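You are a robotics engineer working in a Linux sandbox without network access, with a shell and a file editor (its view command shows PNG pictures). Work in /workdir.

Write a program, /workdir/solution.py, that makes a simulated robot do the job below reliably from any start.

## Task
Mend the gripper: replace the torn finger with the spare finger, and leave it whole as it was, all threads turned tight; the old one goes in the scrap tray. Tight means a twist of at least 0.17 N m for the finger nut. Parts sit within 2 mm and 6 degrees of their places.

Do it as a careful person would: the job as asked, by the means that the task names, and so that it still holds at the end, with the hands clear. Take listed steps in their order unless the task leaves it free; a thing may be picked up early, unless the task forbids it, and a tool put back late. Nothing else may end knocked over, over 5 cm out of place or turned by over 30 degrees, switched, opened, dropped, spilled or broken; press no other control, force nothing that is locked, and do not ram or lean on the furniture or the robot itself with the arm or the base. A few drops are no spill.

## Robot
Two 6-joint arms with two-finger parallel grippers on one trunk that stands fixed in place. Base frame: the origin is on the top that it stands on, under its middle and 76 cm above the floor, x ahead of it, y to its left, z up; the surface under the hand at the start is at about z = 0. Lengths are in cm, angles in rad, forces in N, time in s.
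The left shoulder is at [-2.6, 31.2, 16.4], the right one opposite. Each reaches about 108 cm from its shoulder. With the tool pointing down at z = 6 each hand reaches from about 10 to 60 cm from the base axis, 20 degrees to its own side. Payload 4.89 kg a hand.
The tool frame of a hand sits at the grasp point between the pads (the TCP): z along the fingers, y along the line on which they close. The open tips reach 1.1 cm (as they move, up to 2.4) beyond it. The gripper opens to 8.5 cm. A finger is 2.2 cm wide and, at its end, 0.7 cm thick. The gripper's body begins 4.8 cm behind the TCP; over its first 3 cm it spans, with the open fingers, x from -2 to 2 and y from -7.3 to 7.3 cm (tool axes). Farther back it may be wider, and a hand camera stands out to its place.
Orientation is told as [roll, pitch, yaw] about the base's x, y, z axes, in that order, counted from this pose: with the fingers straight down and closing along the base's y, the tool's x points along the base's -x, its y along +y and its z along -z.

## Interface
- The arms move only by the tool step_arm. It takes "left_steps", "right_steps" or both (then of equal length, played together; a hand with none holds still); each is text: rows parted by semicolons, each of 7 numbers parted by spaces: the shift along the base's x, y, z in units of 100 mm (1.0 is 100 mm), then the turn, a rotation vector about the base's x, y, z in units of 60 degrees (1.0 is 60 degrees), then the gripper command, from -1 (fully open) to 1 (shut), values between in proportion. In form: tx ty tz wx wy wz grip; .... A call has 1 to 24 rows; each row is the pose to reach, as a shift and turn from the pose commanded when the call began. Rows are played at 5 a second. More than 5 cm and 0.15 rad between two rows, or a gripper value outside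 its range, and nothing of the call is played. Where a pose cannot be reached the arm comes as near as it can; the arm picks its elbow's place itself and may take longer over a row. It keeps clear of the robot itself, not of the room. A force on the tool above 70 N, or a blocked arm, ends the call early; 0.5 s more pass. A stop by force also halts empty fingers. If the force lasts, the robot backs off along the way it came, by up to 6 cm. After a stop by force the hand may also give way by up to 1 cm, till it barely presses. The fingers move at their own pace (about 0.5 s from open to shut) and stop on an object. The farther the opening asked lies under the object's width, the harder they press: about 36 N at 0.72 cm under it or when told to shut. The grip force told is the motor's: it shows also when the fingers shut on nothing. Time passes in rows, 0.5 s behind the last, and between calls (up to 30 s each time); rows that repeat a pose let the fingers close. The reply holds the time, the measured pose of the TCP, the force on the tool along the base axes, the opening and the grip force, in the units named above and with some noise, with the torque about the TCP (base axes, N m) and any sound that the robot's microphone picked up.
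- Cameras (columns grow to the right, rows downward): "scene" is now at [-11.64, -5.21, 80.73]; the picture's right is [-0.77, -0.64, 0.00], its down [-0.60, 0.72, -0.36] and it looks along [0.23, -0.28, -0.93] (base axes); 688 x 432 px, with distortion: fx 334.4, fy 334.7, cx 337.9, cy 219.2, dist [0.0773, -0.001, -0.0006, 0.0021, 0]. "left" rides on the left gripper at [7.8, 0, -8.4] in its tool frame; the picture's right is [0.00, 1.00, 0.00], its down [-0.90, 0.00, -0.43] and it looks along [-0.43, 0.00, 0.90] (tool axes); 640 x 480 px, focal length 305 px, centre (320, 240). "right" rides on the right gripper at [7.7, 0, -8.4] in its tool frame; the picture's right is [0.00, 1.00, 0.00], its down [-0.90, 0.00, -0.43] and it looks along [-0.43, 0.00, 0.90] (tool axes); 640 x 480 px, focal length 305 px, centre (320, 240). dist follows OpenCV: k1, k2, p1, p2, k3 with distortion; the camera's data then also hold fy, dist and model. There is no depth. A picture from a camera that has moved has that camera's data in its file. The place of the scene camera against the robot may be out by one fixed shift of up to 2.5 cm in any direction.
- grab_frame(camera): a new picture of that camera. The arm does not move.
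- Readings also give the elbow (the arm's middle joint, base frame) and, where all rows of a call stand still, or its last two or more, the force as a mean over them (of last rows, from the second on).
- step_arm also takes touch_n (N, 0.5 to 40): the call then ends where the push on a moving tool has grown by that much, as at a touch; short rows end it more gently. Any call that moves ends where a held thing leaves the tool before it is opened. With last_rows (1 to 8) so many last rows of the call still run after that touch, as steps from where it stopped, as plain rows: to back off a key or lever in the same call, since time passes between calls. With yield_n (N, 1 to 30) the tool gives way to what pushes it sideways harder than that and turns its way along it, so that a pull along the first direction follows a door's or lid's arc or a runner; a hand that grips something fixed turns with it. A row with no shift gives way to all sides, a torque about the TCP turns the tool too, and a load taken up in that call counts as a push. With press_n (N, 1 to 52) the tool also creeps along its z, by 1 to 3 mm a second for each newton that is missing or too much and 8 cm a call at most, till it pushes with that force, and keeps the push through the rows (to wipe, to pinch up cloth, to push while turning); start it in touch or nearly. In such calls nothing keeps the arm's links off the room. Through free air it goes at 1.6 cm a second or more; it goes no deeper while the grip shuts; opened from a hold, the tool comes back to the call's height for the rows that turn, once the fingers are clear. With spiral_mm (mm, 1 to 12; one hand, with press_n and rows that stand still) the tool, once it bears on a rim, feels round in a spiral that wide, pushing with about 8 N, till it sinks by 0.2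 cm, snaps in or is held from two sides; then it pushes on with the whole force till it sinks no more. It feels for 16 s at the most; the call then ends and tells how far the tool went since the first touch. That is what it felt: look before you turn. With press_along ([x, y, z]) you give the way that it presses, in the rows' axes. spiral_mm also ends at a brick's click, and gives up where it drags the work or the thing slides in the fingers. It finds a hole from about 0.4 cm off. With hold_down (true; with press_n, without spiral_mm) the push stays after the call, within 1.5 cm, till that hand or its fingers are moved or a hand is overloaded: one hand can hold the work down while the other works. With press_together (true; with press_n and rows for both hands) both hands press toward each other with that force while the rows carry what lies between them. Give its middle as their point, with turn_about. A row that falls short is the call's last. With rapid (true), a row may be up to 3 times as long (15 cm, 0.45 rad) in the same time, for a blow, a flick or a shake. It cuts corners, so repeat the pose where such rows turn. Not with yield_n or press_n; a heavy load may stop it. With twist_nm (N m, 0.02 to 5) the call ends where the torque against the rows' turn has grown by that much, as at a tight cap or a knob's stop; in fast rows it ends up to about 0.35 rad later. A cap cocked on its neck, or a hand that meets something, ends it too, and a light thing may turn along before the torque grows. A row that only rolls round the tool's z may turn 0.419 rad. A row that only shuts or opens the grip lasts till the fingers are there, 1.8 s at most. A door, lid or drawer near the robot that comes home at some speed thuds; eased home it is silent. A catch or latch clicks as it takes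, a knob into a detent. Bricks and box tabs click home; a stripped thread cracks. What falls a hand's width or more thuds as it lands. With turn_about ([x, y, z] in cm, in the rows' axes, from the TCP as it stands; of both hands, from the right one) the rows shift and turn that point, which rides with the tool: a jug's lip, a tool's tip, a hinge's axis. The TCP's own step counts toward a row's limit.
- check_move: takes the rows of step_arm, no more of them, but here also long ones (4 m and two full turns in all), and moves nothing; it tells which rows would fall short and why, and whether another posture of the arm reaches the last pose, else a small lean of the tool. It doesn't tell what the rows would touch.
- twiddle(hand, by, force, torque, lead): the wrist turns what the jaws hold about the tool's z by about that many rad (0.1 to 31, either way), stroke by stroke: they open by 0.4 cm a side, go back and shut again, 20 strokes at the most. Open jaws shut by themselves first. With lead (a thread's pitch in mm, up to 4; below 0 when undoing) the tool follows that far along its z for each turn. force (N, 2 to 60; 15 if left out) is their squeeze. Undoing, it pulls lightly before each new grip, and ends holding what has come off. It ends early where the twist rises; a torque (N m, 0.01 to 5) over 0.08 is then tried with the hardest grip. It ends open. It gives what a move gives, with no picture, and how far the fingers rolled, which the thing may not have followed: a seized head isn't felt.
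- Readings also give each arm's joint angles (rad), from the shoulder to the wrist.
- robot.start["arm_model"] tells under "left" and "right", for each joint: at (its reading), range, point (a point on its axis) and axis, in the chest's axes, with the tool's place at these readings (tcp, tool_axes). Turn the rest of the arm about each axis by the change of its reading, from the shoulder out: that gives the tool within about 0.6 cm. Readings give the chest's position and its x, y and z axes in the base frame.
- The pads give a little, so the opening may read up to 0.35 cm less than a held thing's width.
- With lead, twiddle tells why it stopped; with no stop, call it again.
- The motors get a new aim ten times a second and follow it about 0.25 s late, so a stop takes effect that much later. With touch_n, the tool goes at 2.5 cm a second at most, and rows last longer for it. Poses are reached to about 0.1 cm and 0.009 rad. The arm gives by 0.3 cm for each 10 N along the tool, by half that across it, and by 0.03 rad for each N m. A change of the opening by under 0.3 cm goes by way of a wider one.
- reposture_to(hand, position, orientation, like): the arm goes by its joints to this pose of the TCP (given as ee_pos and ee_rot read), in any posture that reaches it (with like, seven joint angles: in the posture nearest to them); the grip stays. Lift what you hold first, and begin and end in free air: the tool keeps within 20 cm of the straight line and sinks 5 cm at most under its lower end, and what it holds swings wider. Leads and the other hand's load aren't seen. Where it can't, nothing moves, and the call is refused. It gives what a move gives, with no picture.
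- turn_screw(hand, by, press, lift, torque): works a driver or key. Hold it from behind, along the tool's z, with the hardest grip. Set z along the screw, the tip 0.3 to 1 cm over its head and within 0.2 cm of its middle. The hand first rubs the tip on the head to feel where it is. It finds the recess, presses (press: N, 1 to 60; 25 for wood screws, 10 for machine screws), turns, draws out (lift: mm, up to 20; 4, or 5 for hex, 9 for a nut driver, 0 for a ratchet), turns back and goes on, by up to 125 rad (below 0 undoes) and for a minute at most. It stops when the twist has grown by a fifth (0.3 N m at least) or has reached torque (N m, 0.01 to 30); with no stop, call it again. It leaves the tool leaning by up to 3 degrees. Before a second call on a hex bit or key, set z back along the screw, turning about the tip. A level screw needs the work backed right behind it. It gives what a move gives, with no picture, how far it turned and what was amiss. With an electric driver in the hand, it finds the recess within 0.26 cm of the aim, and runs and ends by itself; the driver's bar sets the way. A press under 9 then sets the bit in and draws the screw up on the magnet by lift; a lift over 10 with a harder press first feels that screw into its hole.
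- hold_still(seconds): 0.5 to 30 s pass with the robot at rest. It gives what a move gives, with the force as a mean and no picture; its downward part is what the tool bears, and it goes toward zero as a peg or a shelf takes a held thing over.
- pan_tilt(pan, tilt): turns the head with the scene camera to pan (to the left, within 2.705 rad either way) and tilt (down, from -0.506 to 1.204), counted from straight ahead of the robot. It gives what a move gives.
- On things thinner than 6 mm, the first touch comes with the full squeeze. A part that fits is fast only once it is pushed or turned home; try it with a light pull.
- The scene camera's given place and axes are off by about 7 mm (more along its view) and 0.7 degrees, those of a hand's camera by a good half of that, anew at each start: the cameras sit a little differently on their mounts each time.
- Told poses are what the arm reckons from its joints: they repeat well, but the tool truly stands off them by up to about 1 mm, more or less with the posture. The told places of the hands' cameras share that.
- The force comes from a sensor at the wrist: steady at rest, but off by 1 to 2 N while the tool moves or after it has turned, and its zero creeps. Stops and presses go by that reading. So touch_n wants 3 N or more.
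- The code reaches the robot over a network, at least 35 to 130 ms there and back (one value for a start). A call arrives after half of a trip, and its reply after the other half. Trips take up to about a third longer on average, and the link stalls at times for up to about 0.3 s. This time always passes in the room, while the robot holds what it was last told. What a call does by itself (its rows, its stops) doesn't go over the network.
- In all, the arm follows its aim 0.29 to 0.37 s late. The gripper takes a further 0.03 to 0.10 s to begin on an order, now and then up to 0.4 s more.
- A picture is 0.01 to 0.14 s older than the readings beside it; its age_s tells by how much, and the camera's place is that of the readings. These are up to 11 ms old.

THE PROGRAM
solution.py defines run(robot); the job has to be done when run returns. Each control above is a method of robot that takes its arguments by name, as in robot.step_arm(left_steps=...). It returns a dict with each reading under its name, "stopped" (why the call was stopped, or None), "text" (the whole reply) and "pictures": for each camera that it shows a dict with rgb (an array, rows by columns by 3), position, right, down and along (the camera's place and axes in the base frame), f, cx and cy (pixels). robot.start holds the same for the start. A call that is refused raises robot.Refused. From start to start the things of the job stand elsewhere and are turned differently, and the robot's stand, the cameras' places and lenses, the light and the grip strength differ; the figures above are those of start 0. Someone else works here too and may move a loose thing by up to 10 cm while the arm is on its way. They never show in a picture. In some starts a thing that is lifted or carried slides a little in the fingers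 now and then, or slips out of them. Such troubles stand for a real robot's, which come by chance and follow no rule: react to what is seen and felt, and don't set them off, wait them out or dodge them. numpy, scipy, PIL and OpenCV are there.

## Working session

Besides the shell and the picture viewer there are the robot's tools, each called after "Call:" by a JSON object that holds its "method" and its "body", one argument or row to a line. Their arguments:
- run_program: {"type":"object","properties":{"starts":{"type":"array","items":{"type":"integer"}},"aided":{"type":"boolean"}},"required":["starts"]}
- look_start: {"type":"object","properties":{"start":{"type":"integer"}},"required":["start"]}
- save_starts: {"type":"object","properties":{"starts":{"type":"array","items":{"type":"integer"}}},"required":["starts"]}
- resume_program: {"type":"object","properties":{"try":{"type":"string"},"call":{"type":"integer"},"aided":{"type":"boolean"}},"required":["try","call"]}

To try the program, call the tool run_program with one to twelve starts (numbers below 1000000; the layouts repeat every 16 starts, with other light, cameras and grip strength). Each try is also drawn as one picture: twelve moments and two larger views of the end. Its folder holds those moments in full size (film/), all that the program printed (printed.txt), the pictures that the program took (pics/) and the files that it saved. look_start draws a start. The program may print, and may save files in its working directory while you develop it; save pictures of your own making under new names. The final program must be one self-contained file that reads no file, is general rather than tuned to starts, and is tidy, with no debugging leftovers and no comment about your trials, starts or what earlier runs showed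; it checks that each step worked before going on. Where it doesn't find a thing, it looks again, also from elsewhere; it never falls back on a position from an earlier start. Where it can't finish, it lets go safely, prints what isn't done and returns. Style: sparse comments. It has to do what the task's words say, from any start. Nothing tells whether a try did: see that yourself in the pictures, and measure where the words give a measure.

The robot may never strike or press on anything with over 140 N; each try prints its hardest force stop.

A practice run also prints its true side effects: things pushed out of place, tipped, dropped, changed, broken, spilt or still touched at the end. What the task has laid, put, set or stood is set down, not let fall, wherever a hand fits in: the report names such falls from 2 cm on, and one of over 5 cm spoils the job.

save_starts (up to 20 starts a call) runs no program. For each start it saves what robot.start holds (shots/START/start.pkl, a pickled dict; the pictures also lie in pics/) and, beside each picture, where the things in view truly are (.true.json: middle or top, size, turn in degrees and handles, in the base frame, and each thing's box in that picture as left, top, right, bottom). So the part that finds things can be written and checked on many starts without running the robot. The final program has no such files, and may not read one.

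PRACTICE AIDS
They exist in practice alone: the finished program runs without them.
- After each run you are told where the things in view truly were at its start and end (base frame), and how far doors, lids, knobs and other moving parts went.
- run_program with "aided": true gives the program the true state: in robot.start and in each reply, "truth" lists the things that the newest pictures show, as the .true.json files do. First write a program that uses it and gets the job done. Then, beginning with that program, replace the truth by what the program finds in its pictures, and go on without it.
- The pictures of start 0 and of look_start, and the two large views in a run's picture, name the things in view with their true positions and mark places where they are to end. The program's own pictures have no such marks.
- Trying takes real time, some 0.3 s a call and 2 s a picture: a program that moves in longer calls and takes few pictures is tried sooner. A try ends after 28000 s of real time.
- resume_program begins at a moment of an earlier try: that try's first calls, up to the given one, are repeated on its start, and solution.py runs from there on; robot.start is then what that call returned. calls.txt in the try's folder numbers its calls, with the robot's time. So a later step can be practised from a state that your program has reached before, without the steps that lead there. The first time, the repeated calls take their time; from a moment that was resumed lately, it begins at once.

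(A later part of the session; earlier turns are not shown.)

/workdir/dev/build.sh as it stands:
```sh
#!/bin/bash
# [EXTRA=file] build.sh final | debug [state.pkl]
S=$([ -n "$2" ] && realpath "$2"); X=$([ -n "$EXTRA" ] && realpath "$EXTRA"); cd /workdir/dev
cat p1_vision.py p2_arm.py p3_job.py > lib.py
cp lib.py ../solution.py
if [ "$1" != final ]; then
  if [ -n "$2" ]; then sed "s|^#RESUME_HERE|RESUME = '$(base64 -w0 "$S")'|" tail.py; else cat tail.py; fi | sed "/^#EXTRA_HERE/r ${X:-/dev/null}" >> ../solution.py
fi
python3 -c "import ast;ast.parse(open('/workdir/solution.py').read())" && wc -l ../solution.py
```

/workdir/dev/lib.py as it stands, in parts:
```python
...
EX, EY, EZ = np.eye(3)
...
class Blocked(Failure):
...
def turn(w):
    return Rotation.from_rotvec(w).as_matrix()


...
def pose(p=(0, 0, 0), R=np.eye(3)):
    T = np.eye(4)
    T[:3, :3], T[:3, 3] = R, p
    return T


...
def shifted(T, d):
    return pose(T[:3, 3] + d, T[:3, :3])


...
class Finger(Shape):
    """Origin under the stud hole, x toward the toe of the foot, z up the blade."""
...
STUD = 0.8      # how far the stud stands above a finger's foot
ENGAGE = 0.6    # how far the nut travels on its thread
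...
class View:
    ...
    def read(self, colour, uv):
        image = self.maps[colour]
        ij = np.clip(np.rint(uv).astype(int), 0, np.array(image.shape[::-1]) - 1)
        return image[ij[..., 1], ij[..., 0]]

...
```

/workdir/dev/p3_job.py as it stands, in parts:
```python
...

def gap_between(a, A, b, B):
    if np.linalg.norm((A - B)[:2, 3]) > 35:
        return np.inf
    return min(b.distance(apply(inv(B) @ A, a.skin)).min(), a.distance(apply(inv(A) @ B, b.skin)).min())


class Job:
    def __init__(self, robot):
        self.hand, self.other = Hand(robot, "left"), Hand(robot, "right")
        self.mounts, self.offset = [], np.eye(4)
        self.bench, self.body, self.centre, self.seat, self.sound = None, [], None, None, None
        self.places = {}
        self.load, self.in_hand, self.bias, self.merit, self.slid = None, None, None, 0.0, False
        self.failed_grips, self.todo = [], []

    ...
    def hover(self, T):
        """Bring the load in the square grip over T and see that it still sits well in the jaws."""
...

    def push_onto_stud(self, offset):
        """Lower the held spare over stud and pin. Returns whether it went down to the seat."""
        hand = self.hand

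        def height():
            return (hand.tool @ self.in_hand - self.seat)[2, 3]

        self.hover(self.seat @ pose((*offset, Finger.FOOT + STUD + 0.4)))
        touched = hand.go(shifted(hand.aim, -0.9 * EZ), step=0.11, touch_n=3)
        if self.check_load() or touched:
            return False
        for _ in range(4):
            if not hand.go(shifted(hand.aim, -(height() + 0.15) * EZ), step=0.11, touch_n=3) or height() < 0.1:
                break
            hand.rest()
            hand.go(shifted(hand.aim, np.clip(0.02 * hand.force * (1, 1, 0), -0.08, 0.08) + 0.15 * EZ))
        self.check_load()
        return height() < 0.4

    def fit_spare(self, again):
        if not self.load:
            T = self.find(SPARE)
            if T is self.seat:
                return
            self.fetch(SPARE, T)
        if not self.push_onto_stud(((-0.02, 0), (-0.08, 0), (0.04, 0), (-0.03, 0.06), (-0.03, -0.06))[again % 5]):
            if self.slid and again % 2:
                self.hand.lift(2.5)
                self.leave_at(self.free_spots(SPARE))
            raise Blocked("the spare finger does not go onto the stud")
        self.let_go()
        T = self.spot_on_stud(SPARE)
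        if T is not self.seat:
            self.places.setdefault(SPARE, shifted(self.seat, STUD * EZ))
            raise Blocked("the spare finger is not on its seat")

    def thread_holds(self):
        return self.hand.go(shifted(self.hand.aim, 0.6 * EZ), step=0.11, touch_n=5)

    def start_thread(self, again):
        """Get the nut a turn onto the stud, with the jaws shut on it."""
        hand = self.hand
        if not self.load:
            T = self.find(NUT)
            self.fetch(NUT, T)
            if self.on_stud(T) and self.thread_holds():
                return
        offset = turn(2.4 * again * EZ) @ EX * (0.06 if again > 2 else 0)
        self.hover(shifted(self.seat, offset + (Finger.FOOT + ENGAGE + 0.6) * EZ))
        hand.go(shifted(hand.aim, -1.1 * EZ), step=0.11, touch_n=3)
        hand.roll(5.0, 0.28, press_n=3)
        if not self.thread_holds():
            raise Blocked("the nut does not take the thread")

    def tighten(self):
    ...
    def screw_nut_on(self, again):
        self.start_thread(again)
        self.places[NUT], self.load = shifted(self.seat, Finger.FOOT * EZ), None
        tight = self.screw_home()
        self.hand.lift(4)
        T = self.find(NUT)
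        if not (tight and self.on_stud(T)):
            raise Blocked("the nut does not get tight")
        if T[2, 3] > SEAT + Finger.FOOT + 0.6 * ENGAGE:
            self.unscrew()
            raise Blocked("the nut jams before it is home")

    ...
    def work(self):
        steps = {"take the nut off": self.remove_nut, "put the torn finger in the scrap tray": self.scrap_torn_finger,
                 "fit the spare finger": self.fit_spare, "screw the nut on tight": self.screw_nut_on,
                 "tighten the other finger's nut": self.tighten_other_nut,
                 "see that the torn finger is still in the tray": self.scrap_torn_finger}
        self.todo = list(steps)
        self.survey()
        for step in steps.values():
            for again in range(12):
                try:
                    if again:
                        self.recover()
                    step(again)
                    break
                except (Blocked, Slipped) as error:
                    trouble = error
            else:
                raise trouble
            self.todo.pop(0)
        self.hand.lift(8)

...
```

```bash
cd /workdir; awk '/== fit_spare/{f=1} /== screw_nut_on/{f=0} f' runs/020_start109/log.txt | grep -v -E 'spot_in_hand|state' | cut -c1-200 | sed 's/stopped in row//; s/(left hand)//' | head -150
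```

```text
== fit_spare
== find spare finger
[63] 286.1 step l [7.09, -5.82, 14.97] [-0.004, 0.001, 1.092] gap 3.4 F [0.4, 0.2, -1.1] M [-0.03, 0.07, -0.01]  
[64] pic 
   spot_part (6.1s): spare finger 0.92 [ 5.637 -8.933  2.445] 154 0 | 0.91 [ 5.637 -8.933  2.444] 154 0 | 0.74 [14.223  3.65   2.554] -90 0
== fetch spare finger
== pick_up spare finger
== grip spare finger
[67] 298.0 step l [7.4, -8.23, 11.2] [0.087, -0.032, -1.703] gap 3.4 F [3.9, -0.1, -5.2] M [-0.03, 0.6, -0.06]  
[68] 301.8 step l [7.54, -9.88, 8.61] [-0.002, 0.159, 2.679] gap 3.4 F [4.5, 0.1, -5.9] M [-0.09, 0.65, -0.09]  
[69] pic 
   refit spare finger 0.93 [ 5.571 -8.912  2.432] 154 0
[70] 304.8 step l [7.45, -9.86, 4.42] [-0.002, 0.159, 2.679] gap 3.4 F [0.1, -0.3, 0.3] M [0.07, 0.02, 0.0] 5  
[71] 306.6 step l [7.45, -9.85, 4.42] [-0.002, 0.159, 2.679] gap 1.82 F [0.2, -0.24, 0.26] M [0.06, 0.02, -0.01]  
[72] pic spare [5.6, -9.0, 2.4] 154.0 0
== set_down
[76] 309.4 step l [9.47, -24.3, 7.91] [0.003, 0.16, 2.747] gap 1.82 F [-0.2, 0.0, -0.2] M [0.01, -0.03, 0.0]  
[77] pic spare [7.5, -23.6, 5.9] 157.0 0
   check_load (0.7s): False in hand [-4.838  0.     3.702] pitch 9.2 -> [  5.601 -22.701   3.485] yaw 157.4 lean 0.2
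[78] 312.2 step l [9.48, -24.34, 5.63] [0.003, 0.16, 2.747] gap 1.82 F [0.0, 0.0, -0.6] M [-0.01, -0.03, -0.01] 3  
[79] 315.1 step l [9.49, -24.31, 4.41] [0.003, 0.16, 2.747] gap 1.82 F [0.0, -0.1, 0.3] M [0.02, 0.02, 0.02] 3  12 : TOUCH 
[80] 316.9 step l [9.49, -24.31, 4.41] [0.003, 0.16, 2.747] gap 3.4 F [0.21, -0.09, 0.11] M [0.03, 0.02, 0.02]  
[81] 318.4 step l [9.49, -24.26, 8.38] [0.003, 0.16, 2.747] gap 3.43 F [0.5, 0.1, -0.4] M [-0.02, 0.06, -0.01]  
== find spare finger
[83] 319.9 step l [4.54, -21.64, 15.06] [-0.006, 0.004, 2.595] gap 3.43 F [0.4, -0.4, -0.3] M [0.07, 0.06, -0.01]  
[84] pic spare [7.5, -23.6, 2.4] 157.0 0
   spot_part (3.4s): spare finger 0.89 [  7.616 -23.528   2.445] 158 0 | 0.89 [  7.616 -23.528   2.445] 158 0 | 0.39 [  6.752 -23.335   0.71 ] 159 139
== grip spare finger
[87] 328.8 step l [8.9, -23.99, 9.63] [-0.002, 0.002, -0.901] gap 3.4 F [-1.5, 0.0, 2.0] M [-0.01, -0.24, 0.03]  
[88] 330.5 step l [9.72, -24.39, 8.63] [0.0, 0.002, -0.389] gap 3.4 F [-2.3, 0.1, 2.8] M [-0.01, -0.36, 0.04]  
[89] pic 
   refit spare finger 0.90 [  7.594 -23.509   2.478] 157 0
[90] 333.4 step l [9.66, -24.4, 4.51] [0.002, -0.005, -0.391] gap 3.4 F [0.2, 0.4, 0.4] M [-0.06, 0.02, 0.01] 5  
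[91] 335.3 step l [9.66, -24.39, 4.52] [0.002, -0.007, -0.391] gap 1.82 F [0.44, -0.01, 0.94] M [0.09, 0.03, -0.01]  
[92] pic 
== hover
[94] 340.2 step l [14.05, -12.7, 14.21] [0.0, -0.005, 1.569] gap 1.82 F [-2.7, -0.2, 3.0] M [0.04, -0.45, 0.01]  
[95] pic spare [14.0, -15.0, 12.2] -90.0 0
   check_load (0.9s): True in hand [4.499 0.013 4.187] pitch 1.1 -> [ 14.029 -17.178  10.   ] yaw -90.0 lean 1.4
[96] 342.3 step l [14.05, -12.53, 12.72] [-0.004, 0.021, 1.568] gap 1.82 F [-2.6, -1.7, 3.5] M [-0.11, -0.34, 0.01]  
   line_up (0.0s): miss [ 0.004 -0.06   0.025] aim [ 0.001 -0.009  0.004]
[97] 345.0 step l [14.06, -12.53, 11.86] [-0.002, 0.024, 1.565] gap 1.82 F [-0.8, -3.4, 0.9] M [-0.2, 0.05, -0.02] 3  
[98] pic spare [14.0, -14.9, 9.9] -90.0 2
   check_load (0.8s): False in hand [4.499 0.013 4.187] pitch 1.1 -> [ 14.029 -17.128   7.782] yaw -90.3 lean 0.3
[99] 347.4 step l [14.05, -12.55, 11.55] [-0.002, 0.024, 1.565] gap 1.82 F [-0.3, -0.8, 0.3] M [0.0, 0.03, -0.02] 3  5 : TOUCH 
[100] 349.0 step l [14.03, -12.54, 11.56] [-0.002, 0.024, 1.573] gap 1.82 F [-1.15, -3.16, -0.25] M [-0.11, -0.02, -0.05]  
[101] 350.1 step l [14.01, -12.54, 11.7] [-0.003, 0.019, 1.574] gap 1.82 F [-0.4, -0.7, -0.7] M [0.01, -0.02, -0.02]  
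[102] 352.3 step l [14.02, -12.58, 11.08] [-0.003, 0.019, 1.574] gap 1.82 F [0.3, 0.1, 0.8] M [-0.06, 0.05, -0.01] 3  8 : TOUCH 
[103] 354.0 step l [14.02, -12.58, 11.08] [-0.003, 0.019, 1.574] gap 1.82 F [0.25, 0.16, 0.46] M [-0.05, 0.04, 0.0]  
[104] 355.0 step l [14.01, -12.56, 11.23] [-0.003, 0.019, 1.574] gap 1.82 F [-0.1, -0.6, -0.7] M [-0.04, 0.01, 0.0]  
[105] 356.2 step l [14.02, -12.57, 11.16] [-0.003, 0.019, 1.574] gap 1.82 F [-0.2, -1.1, -0.7] M [-0.02, 0.03, 0.0] 3  3 : TOUCH 
[106] 357.8 step l [14.02, -12.57, 11.18] [-0.003, 0.019, 1.574] gap 1.82 F [-0.14, -0.86, -0.68] M [-0.03, 0.06, 0.0]  
[107] 358.8 step l [14.03, -12.57, 11.35] [-0.003, 0.019, 1.574] gap 1.82 F [0.1, 0.1, -0.6] M [-0.01, 0.02, 0.0]  
[108] 360.4 step l [14.01, -12.59, 11.08] [-0.003, 0.019, 1.574] gap 1.82 F [0.1, 0.0, 0.9] M [-0.01, 0.0, 0.0] 3  5 : TOUCH 
[109] 362.1 step l [14.01, -12.59, 11.08] [-0.003, 0.019, 1.574] gap 1.82 F [-0.02, -0.13, 0.56] M [0.0, -0.01, 0.01]  
[110] 363.1 step l [14.02, -12.58, 11.25] [-0.003, 0.019, 1.574] gap 1.82 F [-0.1, -0.3, -0.3] M [0.04, -0.02, 0.01]  
[111] pic spare [14.0, -15.0, 9.2] -90.0 2
   check_load (0.9s): False in hand [4.499 0.013 4.187] pitch 1.1 -> [ 14.034 -17.158   7.149] yaw -89.7 lean 0.3
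!! fit_spare: Blocked the spare finger does not go onto the stud
== recover
[112] 366.1 step l [14.01, -12.57, 13.7] [-0.003, 0.019, 1.574] gap 1.82 F [0.0, -0.2, -0.7] M [0.04, -0.02, -0.01] 12  
== fit_spare
== hover
[114] 367.1 step l [14.08, -12.35, 13.87] [0.005, 0.017, 1.566] gap 1.82 F [0.0, -0.3, -0.3] M [0.04, -0.02, -0.02]  
[115] pic spare [14.0, -14.7, 11.9] -90.0 2
   check_load (0.9s): False in hand [4.499 0.013 4.187] pitch 1.1 -> [ 14.024 -16.92    9.76 ] yaw -90.2 lean 0.2
[116] 369.3 step l [14.12, -12.36, 12.86] [0.004, 0.023, 1.566] gap 1.82 F [0.3, 1.3, 4.3] M [-0.1, 0.09, -0.01]  
[117] 370.6 step l [14.09, -12.43, 12.81] [0.004, 0.021, 1.566] gap 1.82 F [0.6, -1.0, 1.8] M [-0.1, 0.01, 0.01]  
   line_up (0.0s): miss [ 0.002 -0.02   0.115] aim [ 0.  0. -0.]
[118] 371.9 step l [14.1, -12.47, 12.66] [0.005, 0.026, 1.565] gap 1.82 F [0.0, -1.0, -1.2] M [-0.04, 0.0, -0.01] 3  4 : TOUCH 
[119] pic spare [14.0, -14.9, 10.7] -90.0 3
   check_load (0.9s): False in hand [4.499 0.013 4.187] pitch 1.1 -> [ 14.039 -17.076   8.591] yaw -90.3 lean 0.4
[120] 374.1 step l [14.11, -12.39, 15.16] [0.01, 0.017, 1.564] gap 1.82 F [-0.4, 0.3, -0.7] M [-0.05, -0.05, 0.0]  
== set_down
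[124] 376.2 step l [5.01, -14.59, 7.64] [-0.002, 0.021, 1.183] gap 1.82 F [-0.2, 0.2, -1.4] M [-0.03, -0.02, -0.01]  
[125] pic spare [4.1, -16.8, 5.7] -112.0 3
   check_load (0.9s): False in hand [4.499 0.013 4.187] pitch 1.1 -> [  3.272 -18.834   3.548] yaw -112.2 lean 0.2
[126] 379.1 step l [5.02, -14.6, 5.31] [-0.002, 0.019, 1.175] gap 1.82 F [0.2, -0.3, 0.0] M [0.05, 0.05, 0.0] 3  
[127] 381.6 step l [5.01, -14.63, 4.5] [-0.002, 0.021, 1.175] gap 1.82 F [0.2, 0.2, 0.2] M [-0.02, 0.03, -0.01] 3  9 : TOUCH 
[128] 383.4 step l [5.01, -14.63, 4.5] [-0.002, 0.021, 1.175] gap 3.4 F [0.07, 0.05, -0.25] M [-0.03, -0.03, 0.0]  
[129] 384.8 step l [5.03, -14.6, 8.48] [-0.002, 0.021, 1.175] gap 3.43 F [0.0, 0.0, -0.7] M [0.0, -0.01, -0.02]  
!! fit_spare: Blocked the spare finger does not go onto the stud
== recover
[130] 386.3 step l [5.0, -14.64, 12.72] [-0.002, 0.021, 1.175] gap 3.43 F [0.1, 0.0, -0.5] M [-0.01, 0.0, -0.01]  
== fit_spare
== find spare finger
[132] 387.5 step l [6.11, -14.15, 14.98] [0.005, -0.004, 0.941] gap 3.4 F [0.0, 0.3, -1.3] M [-0.05, 0.01, 0.0]  
[133] pic spare [4.0, -17.0, 2.4] -113.0 0
   spot_part (6.0s): spare finger 0.93 [  4.116 -16.923   2.391] -113 0 | 0.93 [  4.116 -16.923   2.391] -113 0 | 0.78 [14.297  3.866  2.518] -90 0
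== fetch spare finger
== grip spare finger
[136] 395.2 step l [4.95, -14.92, 8.54] [0.007, -0.002, 1.178] gap 3.4 F [0.5, -0.1, -0.7] M [0.02, 0.08, 0.01]  
[137] pic 
   refit spare finger 0.91 [  4.091 -16.895   2.424] -113 0
[138] 398.2 step l [4.99, -14.88, 4.38] [0.007, -0.002, 1.178] gap 3.4 F [-0.1, -0.1, 0.3] M [0.0, -0.02, -0.01] 5  
[139] 400.2 step l [4.99, -14.89, 4.38] [0.009, -0.011, 1.178] gap 1.82 F [-0.12, 0.28, 0.22] M [-0.02, -0.06, -0.01]  
[140] pic spare [4.1, -17.0, 2.4] -113.0 0
== hover
[142] 402.7 step l [14.03, -12.82, 14.17] [0.0, -0.005, 1.571] gap 1.82 F [-0.8, -0.1, 0.0] M [-0.01, -0.13, -0.02]  
[143] pic spare [14.0, -15.1, 12.2] -90.0 0
   check_load (0.9s): False in hand [4.29  0.    4.322] pitch -0.3 -> [ 14.031 -17.088   9.827] yaw -90.0 lean 0.0
[144] 404.9 step l [14.05, -12.84, 12.97] [0.0, -0.005, 1.569] gap 1.82 F [-0.3, 0.3, 0.6] M [-0.06, -0.06, 0.01]  
   line_up (0.0s): miss [0.006 0.008 0.024] aim [ 0. -0.  0.]
[145] 406.2 step l [14.04, -12.84, 12.82] [0.0, -0.005, 1.571] gap 1.82 F [0.4, 0.3, 0.0] M [0.03, 0.01, 0.0] 3  4 : TOUCH 
[146] pic spare [14.0, -15.1, 10.9] -90.0 0
   check_load (0.9s): False in hand [4.29  0.    4.322] pitch -0.3 -> [ 14.041 -17.108   8.477] yaw -90.0 lean 0.0
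!! fit_spare: Blocked the spare finger does not go onto the stud
== recover
[147] 409.2 step l [14.04, -12.81, 15.34] [0.0, -0.005, 1.569] gap 1.82 F [-0.3, 0.1, -1.0] M [-0.02, -0.02, -0.03] 12  
== fit_spare
== hover
[149] 410.3 step l [14.11, -12.8, 14.16] [0.002, -0.009, 1.578] gap 1.82 F [-0.4, 0.3, -0.7] M [-0.03, -0.06, 0.0]  
[150] pic spare [14.1, -15.1, 12.2] -90.0 0
   check_load (0.9s): False in hand [4.29  0.    4.322] pitch -0.3 -> [ 14.132 -17.051   9.8  ] yaw -89.6 lean 0.2
[151] 412.5 step l [14.12, -12.81, 12.92] [0.002, -0.009, 1.578] gap 1.82 F [-0.5, -0.1, -0.6] M [0.03, -0.07, -0.01]  
[152] 413.7 step l [14.13, -12.83, 12.97] [0.002, -0.009, 1.578] gap 1.82 F [-0.7, 0.1, -0.5] M [-0.02, -0.08, 0.01]  
[153] 414.9 step l [14.13, -12.82, 12.96] [0.002, -0.009, 1.578] gap 1.82 F [-0.1, 0.4, -0.5] M [-0.05, -0.02, 0.0]  
[154] 416.2 step l [14.13, -12.82, 12.96] [0.002, -0.009, 1.578] gap 1.82 F [-0.4, -0.1, -0.4] M [0.03, -0.04, -0.01]  
[155] 417.4 step l [14.11, -12.81, 12.93] [0.002, -0.009, 1.578] gap 1.82 F [-0.4, 0.1, -0.2] M [-0.01, -0.06, 0.0]  
[156] 418.6 step l [14.12, -12.83, 12.91] [0.002, -0.009, 1.578] gap 1.82 F [-0.7, 0.2, -0.3] M [-0.02, -0.09, 0.0]  
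[157] 419.9 step l [14.1, -12.81, 12.91] [0.002, -0.009, 1.578] gap 1.82 F [-0.1, -0.1, -0.6] M [0.02, -0.01, 0.0]  
   line_up (0.0s): miss [ 0.025 -0.015 -0.053] aim [-0. -0.  0.]
[158] 421.1 step l [14.08, -12.82, 12.82] [0.002, -0.009, 1.578] gap 1.82 F [-0.8, 0.5, 0.3] M [-0.01, 0.0, -0.02] 3  3 : TOUCH 
[159] pic 
   check_load (0.9s): False in hand [4.29  0.    4.322] pitch -0.3 -> [ 14.102 -17.071   8.46 ] yaw -89.6 lean 0.2
!! fit_spare: Blocked the spare finger does not go onto the stud
== recover
[160] 424.1 step l [14.07, -12.82, 15.34] [0.002, -0.009, 1.578] gap 1.82 F [0.2, 0.4, -1.0] M [-0.05, 0.03, -0.03] 12  
== fit_spare
== hover
[162] 425.1 step l [13.97, -12.77, 14.13] [-0.007, -0.006, 1.569] gap 1.82 F [0.0, -0.1, -0.5] M [0.02, -0.02, 0.0]  
[163] pic spare [14.0, -15.0, 12.2] -90.0 1
   check_load (0.9s): False in hand [4.29  0.    4.322] pitch -0.3 -> [ 13.993 -17.034   9.783] yaw -90.1 lean 0.4
[164] 427.3 step l [13.98, -12.78, 12.95] [-0.007, -0.006, 1.569] gap 1.82 F [0.5, 0.2, -0.3] M [-0.03, 0.06, 0.0]  
[165] 428.5 step l [13.99, -12.79, 12.94] [0.0, -0.007, 1.569] gap 1.82 F [0.1, 0.1, -0.4] M [0.0, -0.01, -0.01]  
   line_up (0.0s): miss [ 0.006 -0.003 -0.015] aim [ 0. -0.  0.]
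[166] 431.1 step l [14.0, -12.77, 12.05] [0.0, -0.007, 1.569] gap 1.82 F [0.2, 0.0, -0.4] M [0.0, 0.05, 0.02] 3  
[167] pic spare [14.0, -15.1, 10.1] -90.0 0
   check_load (0.9s): False in hand [4.29  0.    4.322] pitch -0.3 -> [ 13.992 -17.03    7.698] yaw -90.1 lean 0.1
[168] 435.5 step l [13.99, -12.76, 10.95] [0.0, -0.007, 1.569] gap 1.82 F [0.1, 0.0, 0.2] M [0.04, -0.05, 0.02] 3  13 : TOUCH 
[169] pic spare [14.0, -15.0, 9.0] -90.0 0
   check_load (0.8s): False in hand [4.29  0.    4.322] pitch -0.3 -> [ 13.982 -17.02    6.598] yaw -90.1 lean 0.1
[170] 438.2 step l [14.0, -12.76, 10.95] [0.0, -0.007, 1.569] gap 3.4 F [-0.34, -0.17, -0.24] M [0.05, -0.04, 0.01]  
[172] 439.5 step l [14.0, -12.74, 15.19] [-0.002, -0.003, 1.569] gap 3.43 F [-0.3, -0.2, -0.8] M [0.02, -0.04, -0.03]  
[173] pic spare [14.0, -15.1, 9.0] -90.0 0
   refit spare finger 0.95 [ 14.006 -14.99    9.056] -90 1
   spot_on_stud (0.1s): [ 14.037 -17.076   6.603] yaw -89.9 lean 0.0
```

```bash
cd /workdir; awk '/== fit_spare/{f=1} /rose/{f=0} f' runs/020_start105/log.txt | grep -v -E 'spot_in_hand|state|line_up|check:' | cut -c1-175 | sed 's/stopped in row//; s/(left hand)//; s/ M \[[^]]*\]//' | grep -v -E '^\[[0-9]+\] pic $' | head -190
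```

```text
== fit_spare
== find spare finger
[63] 278.8 step l [11.73, -20.14, 15.03] [0.003, -0.003, 1.234] gap 3.44 F [0.1, -0.1, -0.5]  
   spot_part (3.6s): spare finger 0.98 [ 10.551 -23.406   2.437] 171 0 | 0.98 [ 10.551 -23.406   2.437] 171 0 | 0.57 [34.633 -8.326  0.9  ] 71 90
== fetch spare finger
== grip spare finger
[67] 285.8 step l [12.74, -23.79, 8.62] [0.004, 0.002, -0.152] gap 3.44 F [-0.9, 0.2, 0.9]  
   refit spare finger 0.96 [ 10.544 -23.423   2.485] 171 0
[69] 288.8 step l [12.76, -23.76, 4.47] [-0.007, -0.005, -0.15] gap 3.44 F [0.4, -0.3, 0.3] 5  
[70] 290.7 step l [12.76, -23.76, 4.47] [-0.007, -0.005, -0.15] gap 1.81 F [0.54, -0.42, 0.25]  
== hover
[73] 293.1 step l [13.06, -20.92, 13.24] [-0.005, 0.002, 0.286] gap 0.0 F [0.5, 0.3, -0.5]  9 : the held thing left the tool 
!! travel: Slipped the part slipped out of the fingers
!! hover: Slipped the part slipped out of the fingers
!! fit_spare: Slipped the part slipped out of the fingers
== recover
[74] 294.6 step l [13.06, -20.93, 17.43] [-0.005, 0.002, 0.286] gap 3.49 F [0.6, -0.7, -1.0]  
== fit_spare
== find spare finger
[76] 296.7 step l [10.86, -19.32, 14.99] [-0.006, 0.0, 0.983] gap 3.49 F [0.8, -0.5, -0.7]  
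[77] pic spare [14.0, -27.0, 0.9] -160.0 90; nut [24.3, -24.1, 1.0] 114.0 79
   spot_part (5.5s): spare finger 0.95 [ 14.055 -27.042   0.929] -160 90 | 0.57 [23.983  0.115  3.   ] 160 81 | 0.51 [ 44.364 -16.284   0.899] 5 90
== fetch spare finger
== pick_up spare finger
== grip spare finger
[82] 307.3 step l [16.6, -27.42, 7.11] [0.003, -0.002, -1.225] gap 2.88 F [0.2, -0.4, 0.4]  
   refit spare finger 0.91 [ 13.996 -27.032   0.983] -160 90
[84] 310.4 step l [16.6, -27.47, 2.95] [0.003, -0.002, -1.225] gap 2.88 F [-0.2, -0.7, 0.6] 5  
[85] 312.2 step l [16.6, -27.47, 2.95] [0.003, -0.002, -1.225] gap 1.27 F [-0.18, -0.56, 0.49]  
== set_down
[114] 319.4 step l [4.65, -24.77, 6.31] [0.002, -0.002, -3.138] gap 1.27 F [-0.3, -0.7, 0.1]  
[115] pic spare [6.0, -22.5, 4.3] 90.0 90
   check_load (0.6s): False in hand [ 3.761 -4.36   1.934] pitch -90.0 -> [  8.391 -20.4     4.36 ] yaw 90.2 lean 89.9
[116] 322.1 step l [4.64, -24.79, 4.02] [0.002, -0.002, -3.138] gap 1.27 F [0.0, 0.5, -0.1] 3  
[117] 324.7 step l [4.62, -24.8, 2.94] [0.002, -0.002, -3.138] gap 1.27 F [0.2, -0.1, 0.3] 3  10 : TOUCH 
[118] 326.5 step l [4.62, -24.8, 2.94] [0.002, -0.002, -3.138] gap 2.84 F [-0.06, -0.11, 0.18]  
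[119] 327.9 step l [4.62, -24.8, 6.93] [0.002, -0.002, -3.138] gap 2.84 F [-0.1, -0.3, -0.9]  
== find spare finger
[121] 330.1 step l [2.94, -20.75, 14.96] [0.0, 0.003, 2.608] gap 2.84 F [-0.1, -0.4, -0.9]  
[122] pic spare [5.9, -22.5, 0.9] 90.0 90
   spot_part (2.5s): spare finger 0.91 [  5.915 -22.547   0.923] 90 90 | 0.91 [  5.915 -22.547   0.923] 90 90 | 0.36 [  6.353 -28.069   0.899] -88 90
== pick_up spare finger
== grip spare finger
[125] 335.6 step l [3.69, -24.84, 6.98] [-0.001, 0.796, -3.136] gap 2.93 F [-0.5, -1.4, -1.9]  
   refit spare finger 0.84 [  5.829 -22.563   0.931] 90 90
[127] 338.4 step l [3.54, -24.91, 2.76] [0.002, 0.805, 3.141] gap 2.93 F [0.0, 0.3, 0.1] 5  
[128] 340.2 step l [3.54, -24.91, 2.77] [0.002, 0.805, 3.141] gap 1.32 F [0.17, 0.38, 0.38]  
[129] pic spare [6.0, -22.6, 0.9] 90.0 90
== set_down
[134] 342.9 step l [7.26, -25.99, 9.22] [0.125, 0.386, -3.011] gap 0.0 F [0.2, 1.1, 0.9]  9 : the held thing left the tool 
!! travel: Slipped the part slipped out of the fingers
!! set_down: Slipped the part slipped out of the fingers
!! fetch: Slipped the part slipped out of the fingers
!! fit_spare: Slipped the part slipped out of the fingers
== recover
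[135] 344.4 step l [7.21, -25.99, 13.38] [0.125, 0.386, -3.011] gap 3.49 F [0.3, 0.8, 0.0]  
== fit_spare
== find spare finger
[137] 346.8 step l [7.53, -19.8, 14.94] [0.002, 0.0, 2.546] gap 3.49 F [0.1, 1.4, 1.3]  
[138] pic spare [4.0, -24.3, 2.4] 71.0 0
   spot_part (4.0s): spare finger 0.95 [  3.931 -24.341   2.423] 71 0 | 0.95 [  3.931 -24.341   2.423] 71 0 | 0.42 [  2.848 -24.724   0.888] 83 90
== fetch spare finger
== grip spare finger
[141] 354.9 step l [3.14, -26.43, 8.59] [-0.002, 0.002, -1.899] gap 3.49 F [0.5, 1.8, 1.4]  
   refit spare finger 0.93 [  3.981 -24.302   2.464] 71 0
[143] 358.0 step l [3.29, -26.44, 4.45] [0.0, -0.007, -1.89] gap 3.49 F [-0.2, -0.1, 0.0] 5  
[144] 360.0 step l [3.29, -26.44, 4.46] [0.0, -0.009, -1.89] gap 1.81 F [-0.36, -0.16, 0.12]  
[145] pic spare [4.0, -24.3, 2.4] 72.0 0
== hover
[147] 365.6 step l [11.19, -16.37, 12.8] [-0.004, 0.0, 0.676] gap 1.81 F [0.3, 0.1, -2.3]  
[148] 367.8 step l [13.94, -12.82, 14.22] [-0.002, -0.007, 1.574] gap 1.81 F [1.3, 0.3, -3.1]  
[149] pic spare [14.0, -15.1, 12.2] -90.0 0
   check_load (0.9s): False in hand [4.343 0.    4.399] pitch -0.2 -> [ 13.963 -17.132   9.79 ] yaw -89.8 lean 0.3
[150] 370.1 step l [13.94, -12.83, 13.0] [-0.002, -0.007, 1.574] gap 1.81 F [0.9, 0.2, -2.5]  
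[151] 371.3 step l [13.95, -12.84, 12.95] [-0.002, -0.007, 1.574] gap 1.81 F [1.1, 0.5, -2.6]  
[152] 374.0 step l [13.96, -12.84, 12.09] [-0.002, -0.007, 1.574] gap 1.81 F [-0.3, 0.1, -0.8] 3  
[153] pic spare [14.0, -15.1, 10.1] -90.0 0
   check_load (0.9s): False in hand [4.343 0.    4.399] pitch -0.2 -> [ 13.983 -17.152   7.66 ] yaw -89.8 lean 0.3
[154] 376.8 step l [13.98, -12.84, 11.61] [-0.002, -0.007, 1.574] gap 1.81 F [0.0, 0.2, 0.0] 3  7 : TOUCH 
[155] 378.5 step l [13.98, -12.83, 11.61] [-0.002, -0.007, 1.574] gap 1.81 F [-0.08, 0.25, 0.05]  
[156] 379.5 step l [13.98, -12.85, 11.76] [-0.002, -0.007, 1.574] gap 1.81 F [0.1, 0.0, -0.7]  
[157] 380.9 step l [13.97, -12.83, 11.56] [-0.002, -0.007, 1.574] gap 1.81 F [-0.1, 0.5, -0.5] 3  4 : TOUCH 
[158] 382.6 step l [13.96, -12.84, 11.64] [0.0, 0.002, 1.574] gap 1.81 F [-0.11, 0.48, -0.57]  
[159] 383.6 step l [13.96, -12.84, 11.76] [0.0, 0.002, 1.574] gap 1.81 F [-0.1, 0.1, -0.6]  
[160] 385.0 step l [13.98, -12.82, 11.59] [0.0, 0.002, 1.574] gap 1.81 F [0.0, 0.2, 0.3] 3  4 : TOUCH 
[161] 386.7 step l [13.97, -12.82, 11.59] [0.0, 0.002, 1.574] gap 1.81 F [0.06, 0.18, 0.06]  
[162] 387.7 step l [13.98, -12.82, 11.78] [0.0, 0.002, 1.574] gap 1.81 F [0.1, 0.2, -0.4]  
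[163] 389.2 step l [13.98, -12.79, 11.55] [0.0, 0.0, 1.574] gap 1.81 F [0.3, 0.4, -0.3] 3  4 : TOUCH 
[164] 390.8 step l [13.98, -12.79, 11.55] [0.0, 0.0, 1.574] gap 1.81 F [0.35, 0.41, -0.23]  
[165] 391.9 step l [13.96, -12.81, 11.78] [0.0, 0.002, 1.574] gap 1.81 F [0.3, -0.2, -0.3]  
[166] pic spare [14.0, -15.1, 9.8] -90.0 1
   check_load (0.9s): False in hand [4.343 0.    4.399] pitch -0.2 -> [ 13.974 -17.162   7.389] yaw -89.8 lean 0.3
!! fit_spare: Blocked the spare finger does not go onto the stud
== recover
[167] 394.9 step l [14.0, -12.82, 14.25] [0.0, 0.002, 1.574] gap 1.81 F [0.2, -0.2, -1.1] 12  
== fit_spare
== hover
[169] 396.0 step l [14.0, -12.82, 14.23] [-0.002, -0.007, 1.574] gap 1.81 F [0.7, 0.0, -0.8]  
[170] pic spare [14.0, -15.1, 12.0] -90.0 3
   check_load (0.9s): True in hand [4.222 0.    4.681] pitch 2.8 -> [ 14.023 -17.009   9.52 ] yaw -89.9 lean 3.2
[171] 398.2 step l [14.02, -12.7, 13.07] [0.0, 0.042, 1.575] gap 1.81 F [0.0, 0.1, -0.1]  
[172] 400.9 step l [14.02, -12.72, 12.15] [0.0, 0.042, 1.575] gap 1.81 F [-0.4, -0.1, -0.4] 3  
[173] pic spare [14.0, -15.1, 10.0] -90.0 1
   check_load (0.9s): False in hand [4.222 0.    4.681] pitch 2.8 -> [ 14.038 -17.135   7.65 ] yaw -89.9 lean 0.4
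[174] 404.7 step l [13.99, -12.74, 11.15] [0.0, 0.042, 1.575] gap 1.81 F [0.0, 0.5, 0.5] 3  12 : TOUCH 
[175] pic spare [14.0, -15.1, 9.1] -90.0 1
   check_load (0.9s): False in hand [4.222 0.    4.681] pitch 2.8 -> [ 14.008 -17.155   6.65 ] yaw -89.9 lean 0.4
[176] 407.5 step l [13.99, -12.74, 11.15] [0.0, 0.042, 1.575] gap 3.44 F [0.1, 0.24, 0.33]  
[178] 408.8 step l [13.98, -12.82, 15.19] [-0.002, -0.002, 1.574] gap 3.44 F [0.5, 0.4, -0.3]  
[179] pic spare [14.0, -15.1, 9.0] -90.0 0
   refit spare finger 0.97 [ 14.021 -15.092   9.124] -90 1
   spot_on_stud (0.1s): [ 14.003 -17.155   6.602] yaw -89.8 lean 0.0
== screw_nut_on
== start_thread
== find nut
[181] 410.7 step l [20.86, -20.33, 15.06] [0.004, 0.0, 1.174] gap 3.44 F [-0.1, 0.7, 0.0]  
   spot_part (0.2s): nut 0.90 [ 24.335 -24.078   0.98 ] -173 78 | 0.42 [ 24.284 -24.267   1.6  ] -0 0 | 0.42 [ 45.888 -18.226   1.   ] 19 78
== fetch nut
== pick_up nut
== grip nut
[185] 414.2 step l [26.6, -23.84, 7.05] [0.004, 0.641, 0.129] gap 3.92 F [-1.2, -0.2, 1.0]  
   refit nut 0.86 [ 24.352 -24.117   1.058] -173 78
[187] 417.2 step l [26.59, -23.81, 2.91] [0.006, 0.641, 0.131] gap 3.92 F [-0.1, -0.4, -0.1] 5  
[188] 419.1 step l [26.59, -23.81, 2.91] [-0.005, 0.644, 0.124] gap 2.24 F [0.38, -0.44, 0.14]  
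== set_down
[193] 423.2 step l [12.66, -24.0, 7.74] [-0.007, -0.722, 0.002] gap 2.24 F [1.2, 0.9, 0.9]  
[194] pic nut [14.1, -24.0, 5.0] 146.0 1
   check_load (0.8s): True in hand [1.662 0.023 4.46 ] pitch -47.7 -> [ 14.36  -24.005   3.295] yaw -180.0 lean 6.4
[196] 425.1 step l [11.81, -23.99, 6.79] [-0.01, -0.834, -0.004] gap 2.24 F [1.9, 0.7, 0.4]  
[197] 426.8 step l [11.8, -24.0, 5.49] [-0.01, -0.832, -0.004] gap 2.24 F [-0.2, 0.4, 0.2] 3  
[198] 429.6 step l [11.8, -23.99, 4.22] [-0.01, -0.834, -0.004] gap 2.24 F [-0.3, -0.3, 0.6] 3  11 : TOUCH 
[199] 431.5 step l [11.8, -23.99, 4.22] [-0.01, -0.832, -0.004] gap 3.88 F [-0.12, -0.35, -0.17]  
[200] 432.9 step l [11.8, -24.01, 8.2] [-0.01, -0.832, -0.004] gap 3.84 F [-0.3, -0.3, -0.6]  
== find nut
[202] 435.6 step l [16.61, -26.29, 15.08] [0.005, -0.004, -0.717] gap 3.84 F [-1.0, -0.9, 0.0]  
[203] pic nut [13.7, -24.1, 1.6] 146.0 0
   spot_part (0.2s): nut 0.96 [ 13.685 -24.101   1.614] 0 0 | 0.49 [ 13.894 -24.497   1.623] -180 180 | 0.45 [ 47.126 -18.883   0.998] -26 78
== grip nut
[206] 440.7 step l [13.72, -24.1, 7.64] [0.005, -0.002, 1.572] gap 3.84 F [-0.6, -0.6, -1.6]  
   refit nut 0.99 [ 13.647 -24.067   1.67 ] -90 0
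[208] 443.7 step l [13.62, -24.09, 3.47] [0.005, -0.004, 1.571] gap 3.84 F [-0.2, -0.3, 0.2] 5  
[209] 445.5 step l [13.62, -24.07, 3.46] [0.009, 0.005, 1.571] gap 2.24 F [-0.04, -0.13, 0.12]  
[210] pic nut [13.6, -24.1, 1.6] 146.0 0
== hover
[212] 447.8 step l [14.03, -17.21, 13.19] [0.006, 0.007, 1.571] gap 2.24 F [-0.5, -0.6, -0.9]  
[213] pic nut [14.0, -18.2, 10.5] 146.0 0
   check_load (0.8s): True in hand [0.927 0.    4.255] pitch 1.2 -> [ 14.005 -18.167   8.942] yaw -89.8 lean 0.8
== set_down
[217] 450.6 step l [14.08, -22.98, 7.73] [0.012, 0.026, 1.571] gap 2.24 F [0.2, -0.3, -0.2]  
[218] pic nut [14.1, -24.1, 5.1] 146.0 1
   check_load (0.7s): False in hand [0.927 0.    4.255] pitch 1.2 -> [ 14.029 -24.018   3.501] yaw -89.8 lean 0.4
[219] 453.4 step l [14.07, -22.97, 5.4] [0.012, 0.024, 1.571] gap 2.24 F [-0.3, 0.2, -0.3] 3  
[220] 456.1 step l [14.09, -23.02, 4.26] [0.012, 0.024, 1.571] gap 2.24 F [-0.5, 0.0, 0.7] 3  10 : TOUCH 
[221] 457.9 step l [14.09, -23.02, 4.25] [0.012, 0.026, 1.571] gap 3.84 F [-0.17, -0.11, 0.21]  
[222] 459.3 step l [14.07, -22.99, 8.3] [0.012, 0.026, 1.571] gap 3.84 F [-0.4, 0.0, -0.3]  
!! hover: Blocked the nut keeps sliding in the jaws
!! start_thread: Blocked the nut keeps sliding in the jaws
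!! screw_nut_on: Blocked the nut keeps sliding in the jaws
== recover
[223] 460.8 step l [14.05, -22.98, 12.47] [0.012, 0.026, 1.571] gap 3.84 F [-0.3, -0.3, -0.5]  
== screw_nut_on
== start_thread
== find nut
[225] 462.5 step l [15.71, -20.96, 15.0] [-0.005, -0.002, 1.063] gap 3.84 F [-0.4, -0.4, -0.3]  
[226] pic nut [14.1, -24.1, 1.6] 146.0 0
   spot_part (0.1s): nut 0.97 [ 14.055 -24.138   1.611] -0 0 | 0.57 [ 14.415 -23.78    1.599] 180 180 | 0.47 [ 46.764 -16.709   1.   ] 44 78
== fetch nut
== grip nut
[229] 464.6 step l [14.07, -24.18, 7.59] [-0.002, -0.003, 1.569] gap 3.84 F [-0.1, 0.5, -0.1]  
   refit nut 1.00 [ 14.041 -24.114   1.681] -90 0
[231] 467.6 step l [14.05, -24.08, 3.48] [-0.002, -0.001, 1.576] gap 3.84 F [0.0, -0.5, 0.3] 5  
[232] 469.4 step l [14.05, -24.08, 3.49] [-0.002, -0.001, 1.576] gap 2.24 F [0.05, -0.46, 0.43]  
== hover
[235] 471.7 step l [14.02, -17.14, 13.14] [-0.004, -0.005, 1.576] gap 2.24 F [-0.1, -0.9, -0.4]  
[236] pic nut [14.0, -17.2, 11.3] 146.0 0
   check_load (0.7s): False in hand [0.046 0.009 3.41 ] pitch -0.2 -> [ 14.025 -17.169   9.73 ] yaw -89.8 lean 0.1
[237] 473.7 step l [14.01, -17.15, 12.01] [-0.004, -0.004, 1.576] gap 2.24 F [0.2, -0.3, -0.1]  
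[238] 474.8 step l [14.01, -17.14, 11.96] [-0.004, -0.004, 1.576] gap 2.24 F [-0.6, -0.2, 0.4] 3  2 : TOUCH 
[239] 479.2 step l [13.93, -17.12, 11.42] [-0.003, 0.003, 2.857] gap 2.24 F [-4.3, 0.6, 3.2] 3  
[240] 480.7 step l [13.93, -17.12, 11.42] [-0.002, 0.003, 2.855] gap 2.24 F [-0.5, 0.1, -0.5] 5  4 : TOUCH 
[241] 540.2 twid l [13.98, -17.15, 11.16] [-0.005, 0.0, 2.503] gap 3.4 F [-0.15, 0.38, -1.12] left 31 15 0.22 1.0  
```

```bash
cd /workdir; python3 - <<'E'
p='dev/p3_job.py'; s=open(p).read()
s=s.replace('''def gap_between(''','''def search_offset(misses):
    """Where to aim after some misses of the stud: at its middle, then on two rings round it."""
    radius = (0, 0.06, 0.06, 0.06, 0.06, 0.06, 0, 0.1, 0.1, 0.1, 0.1, 0.1)[misses % 12]
    return radius * turn(2.4 * misses * EZ) @ EX


def gap_between(''',1)
s=s.replace("self.failed_grips, self.todo = [], []","self.failed_grips, self.misses, self.todo = [], 0, []")
s=s.replace('''    def push_onto_stud(self, offset):''','''    def push_onto_stud(self):''')
s=s.replace('''        self.hover(self.seat @ pose((*offset, Finger.FOOT + STUD + 0.4)))''','''        self.hover(self.seat @ pose(search_offset(self.misses) + (-0.02, 0, Finger.FOOT + STUD + 0.4)))''')
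s=s.replace('''        if not self.push_onto_stud(((-0.02, 0), (-0.08, 0), (0.04, 0), (-0.03, 0.06), (-0.03, -0.06))[again % 5]):
            if self.slid and again % 2:
''','''        if not self.push_onto_stud():
            self.misses += 1
            if self.misses % (2 if self.slid else 6) == 0:
''')
s=s.replace('''    def start_thread(self, again):''','''    def start_thread(self):''').replace("self.start_thread(again)","self.start_thread()")
s=s.replace('''        offset = turn(2.4 * again * EZ) @ EX * (0.06 if again > 2 else 0)
        self.hover(shifted(self.seat, offset + (Finger.FOOT + ENGAGE + 0.6) * EZ))
''','''        self.hover(shifted(self.seat, search_offset(self.misses) + (Finger.FOOT + ENGAGE + 0.6) * EZ))
''')
s=s.replace('''        if not self.thread_holds():
            raise Blocked("the nut does not take the thread")''','''        if not self.thread_holds():
            self.misses += 1
            raise Blocked("the nut does not take the thread")''')
s=s.replace('''            for again in range(12):''','''            self.misses = 0
            for again in range(24):''')
open(p,'w').write(s)
E
grep -n "again" dev/p3_job.py; dev/build.sh debug
```

```text
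409:    def can_take_again(self, shape, T, way):
415:        """Set the load down at the first of some spots that works, turned so that it can be taken again."""
426:                        and (shape is TORN or self.can_take_again(shape, T, way))):
471:    def remove_nut(self, again):
473:            if again and not self.on_stud(self.find(NUT)):
488:    def scrap_torn_finger(self, again):
528:    def fit_spare(self, again):
567:        zero = np.mean([hand.twist_against(0) for _ in range(4)])
570:            twists.append(hand.twist_against(0.03) - zero)
585:    def screw_nut_on(self, again):
597:    def tighten_other_nut(self, again):
629:            for again in range(24):
631:                    if again:
633:                    step(again)
1569 ../solution.py
```

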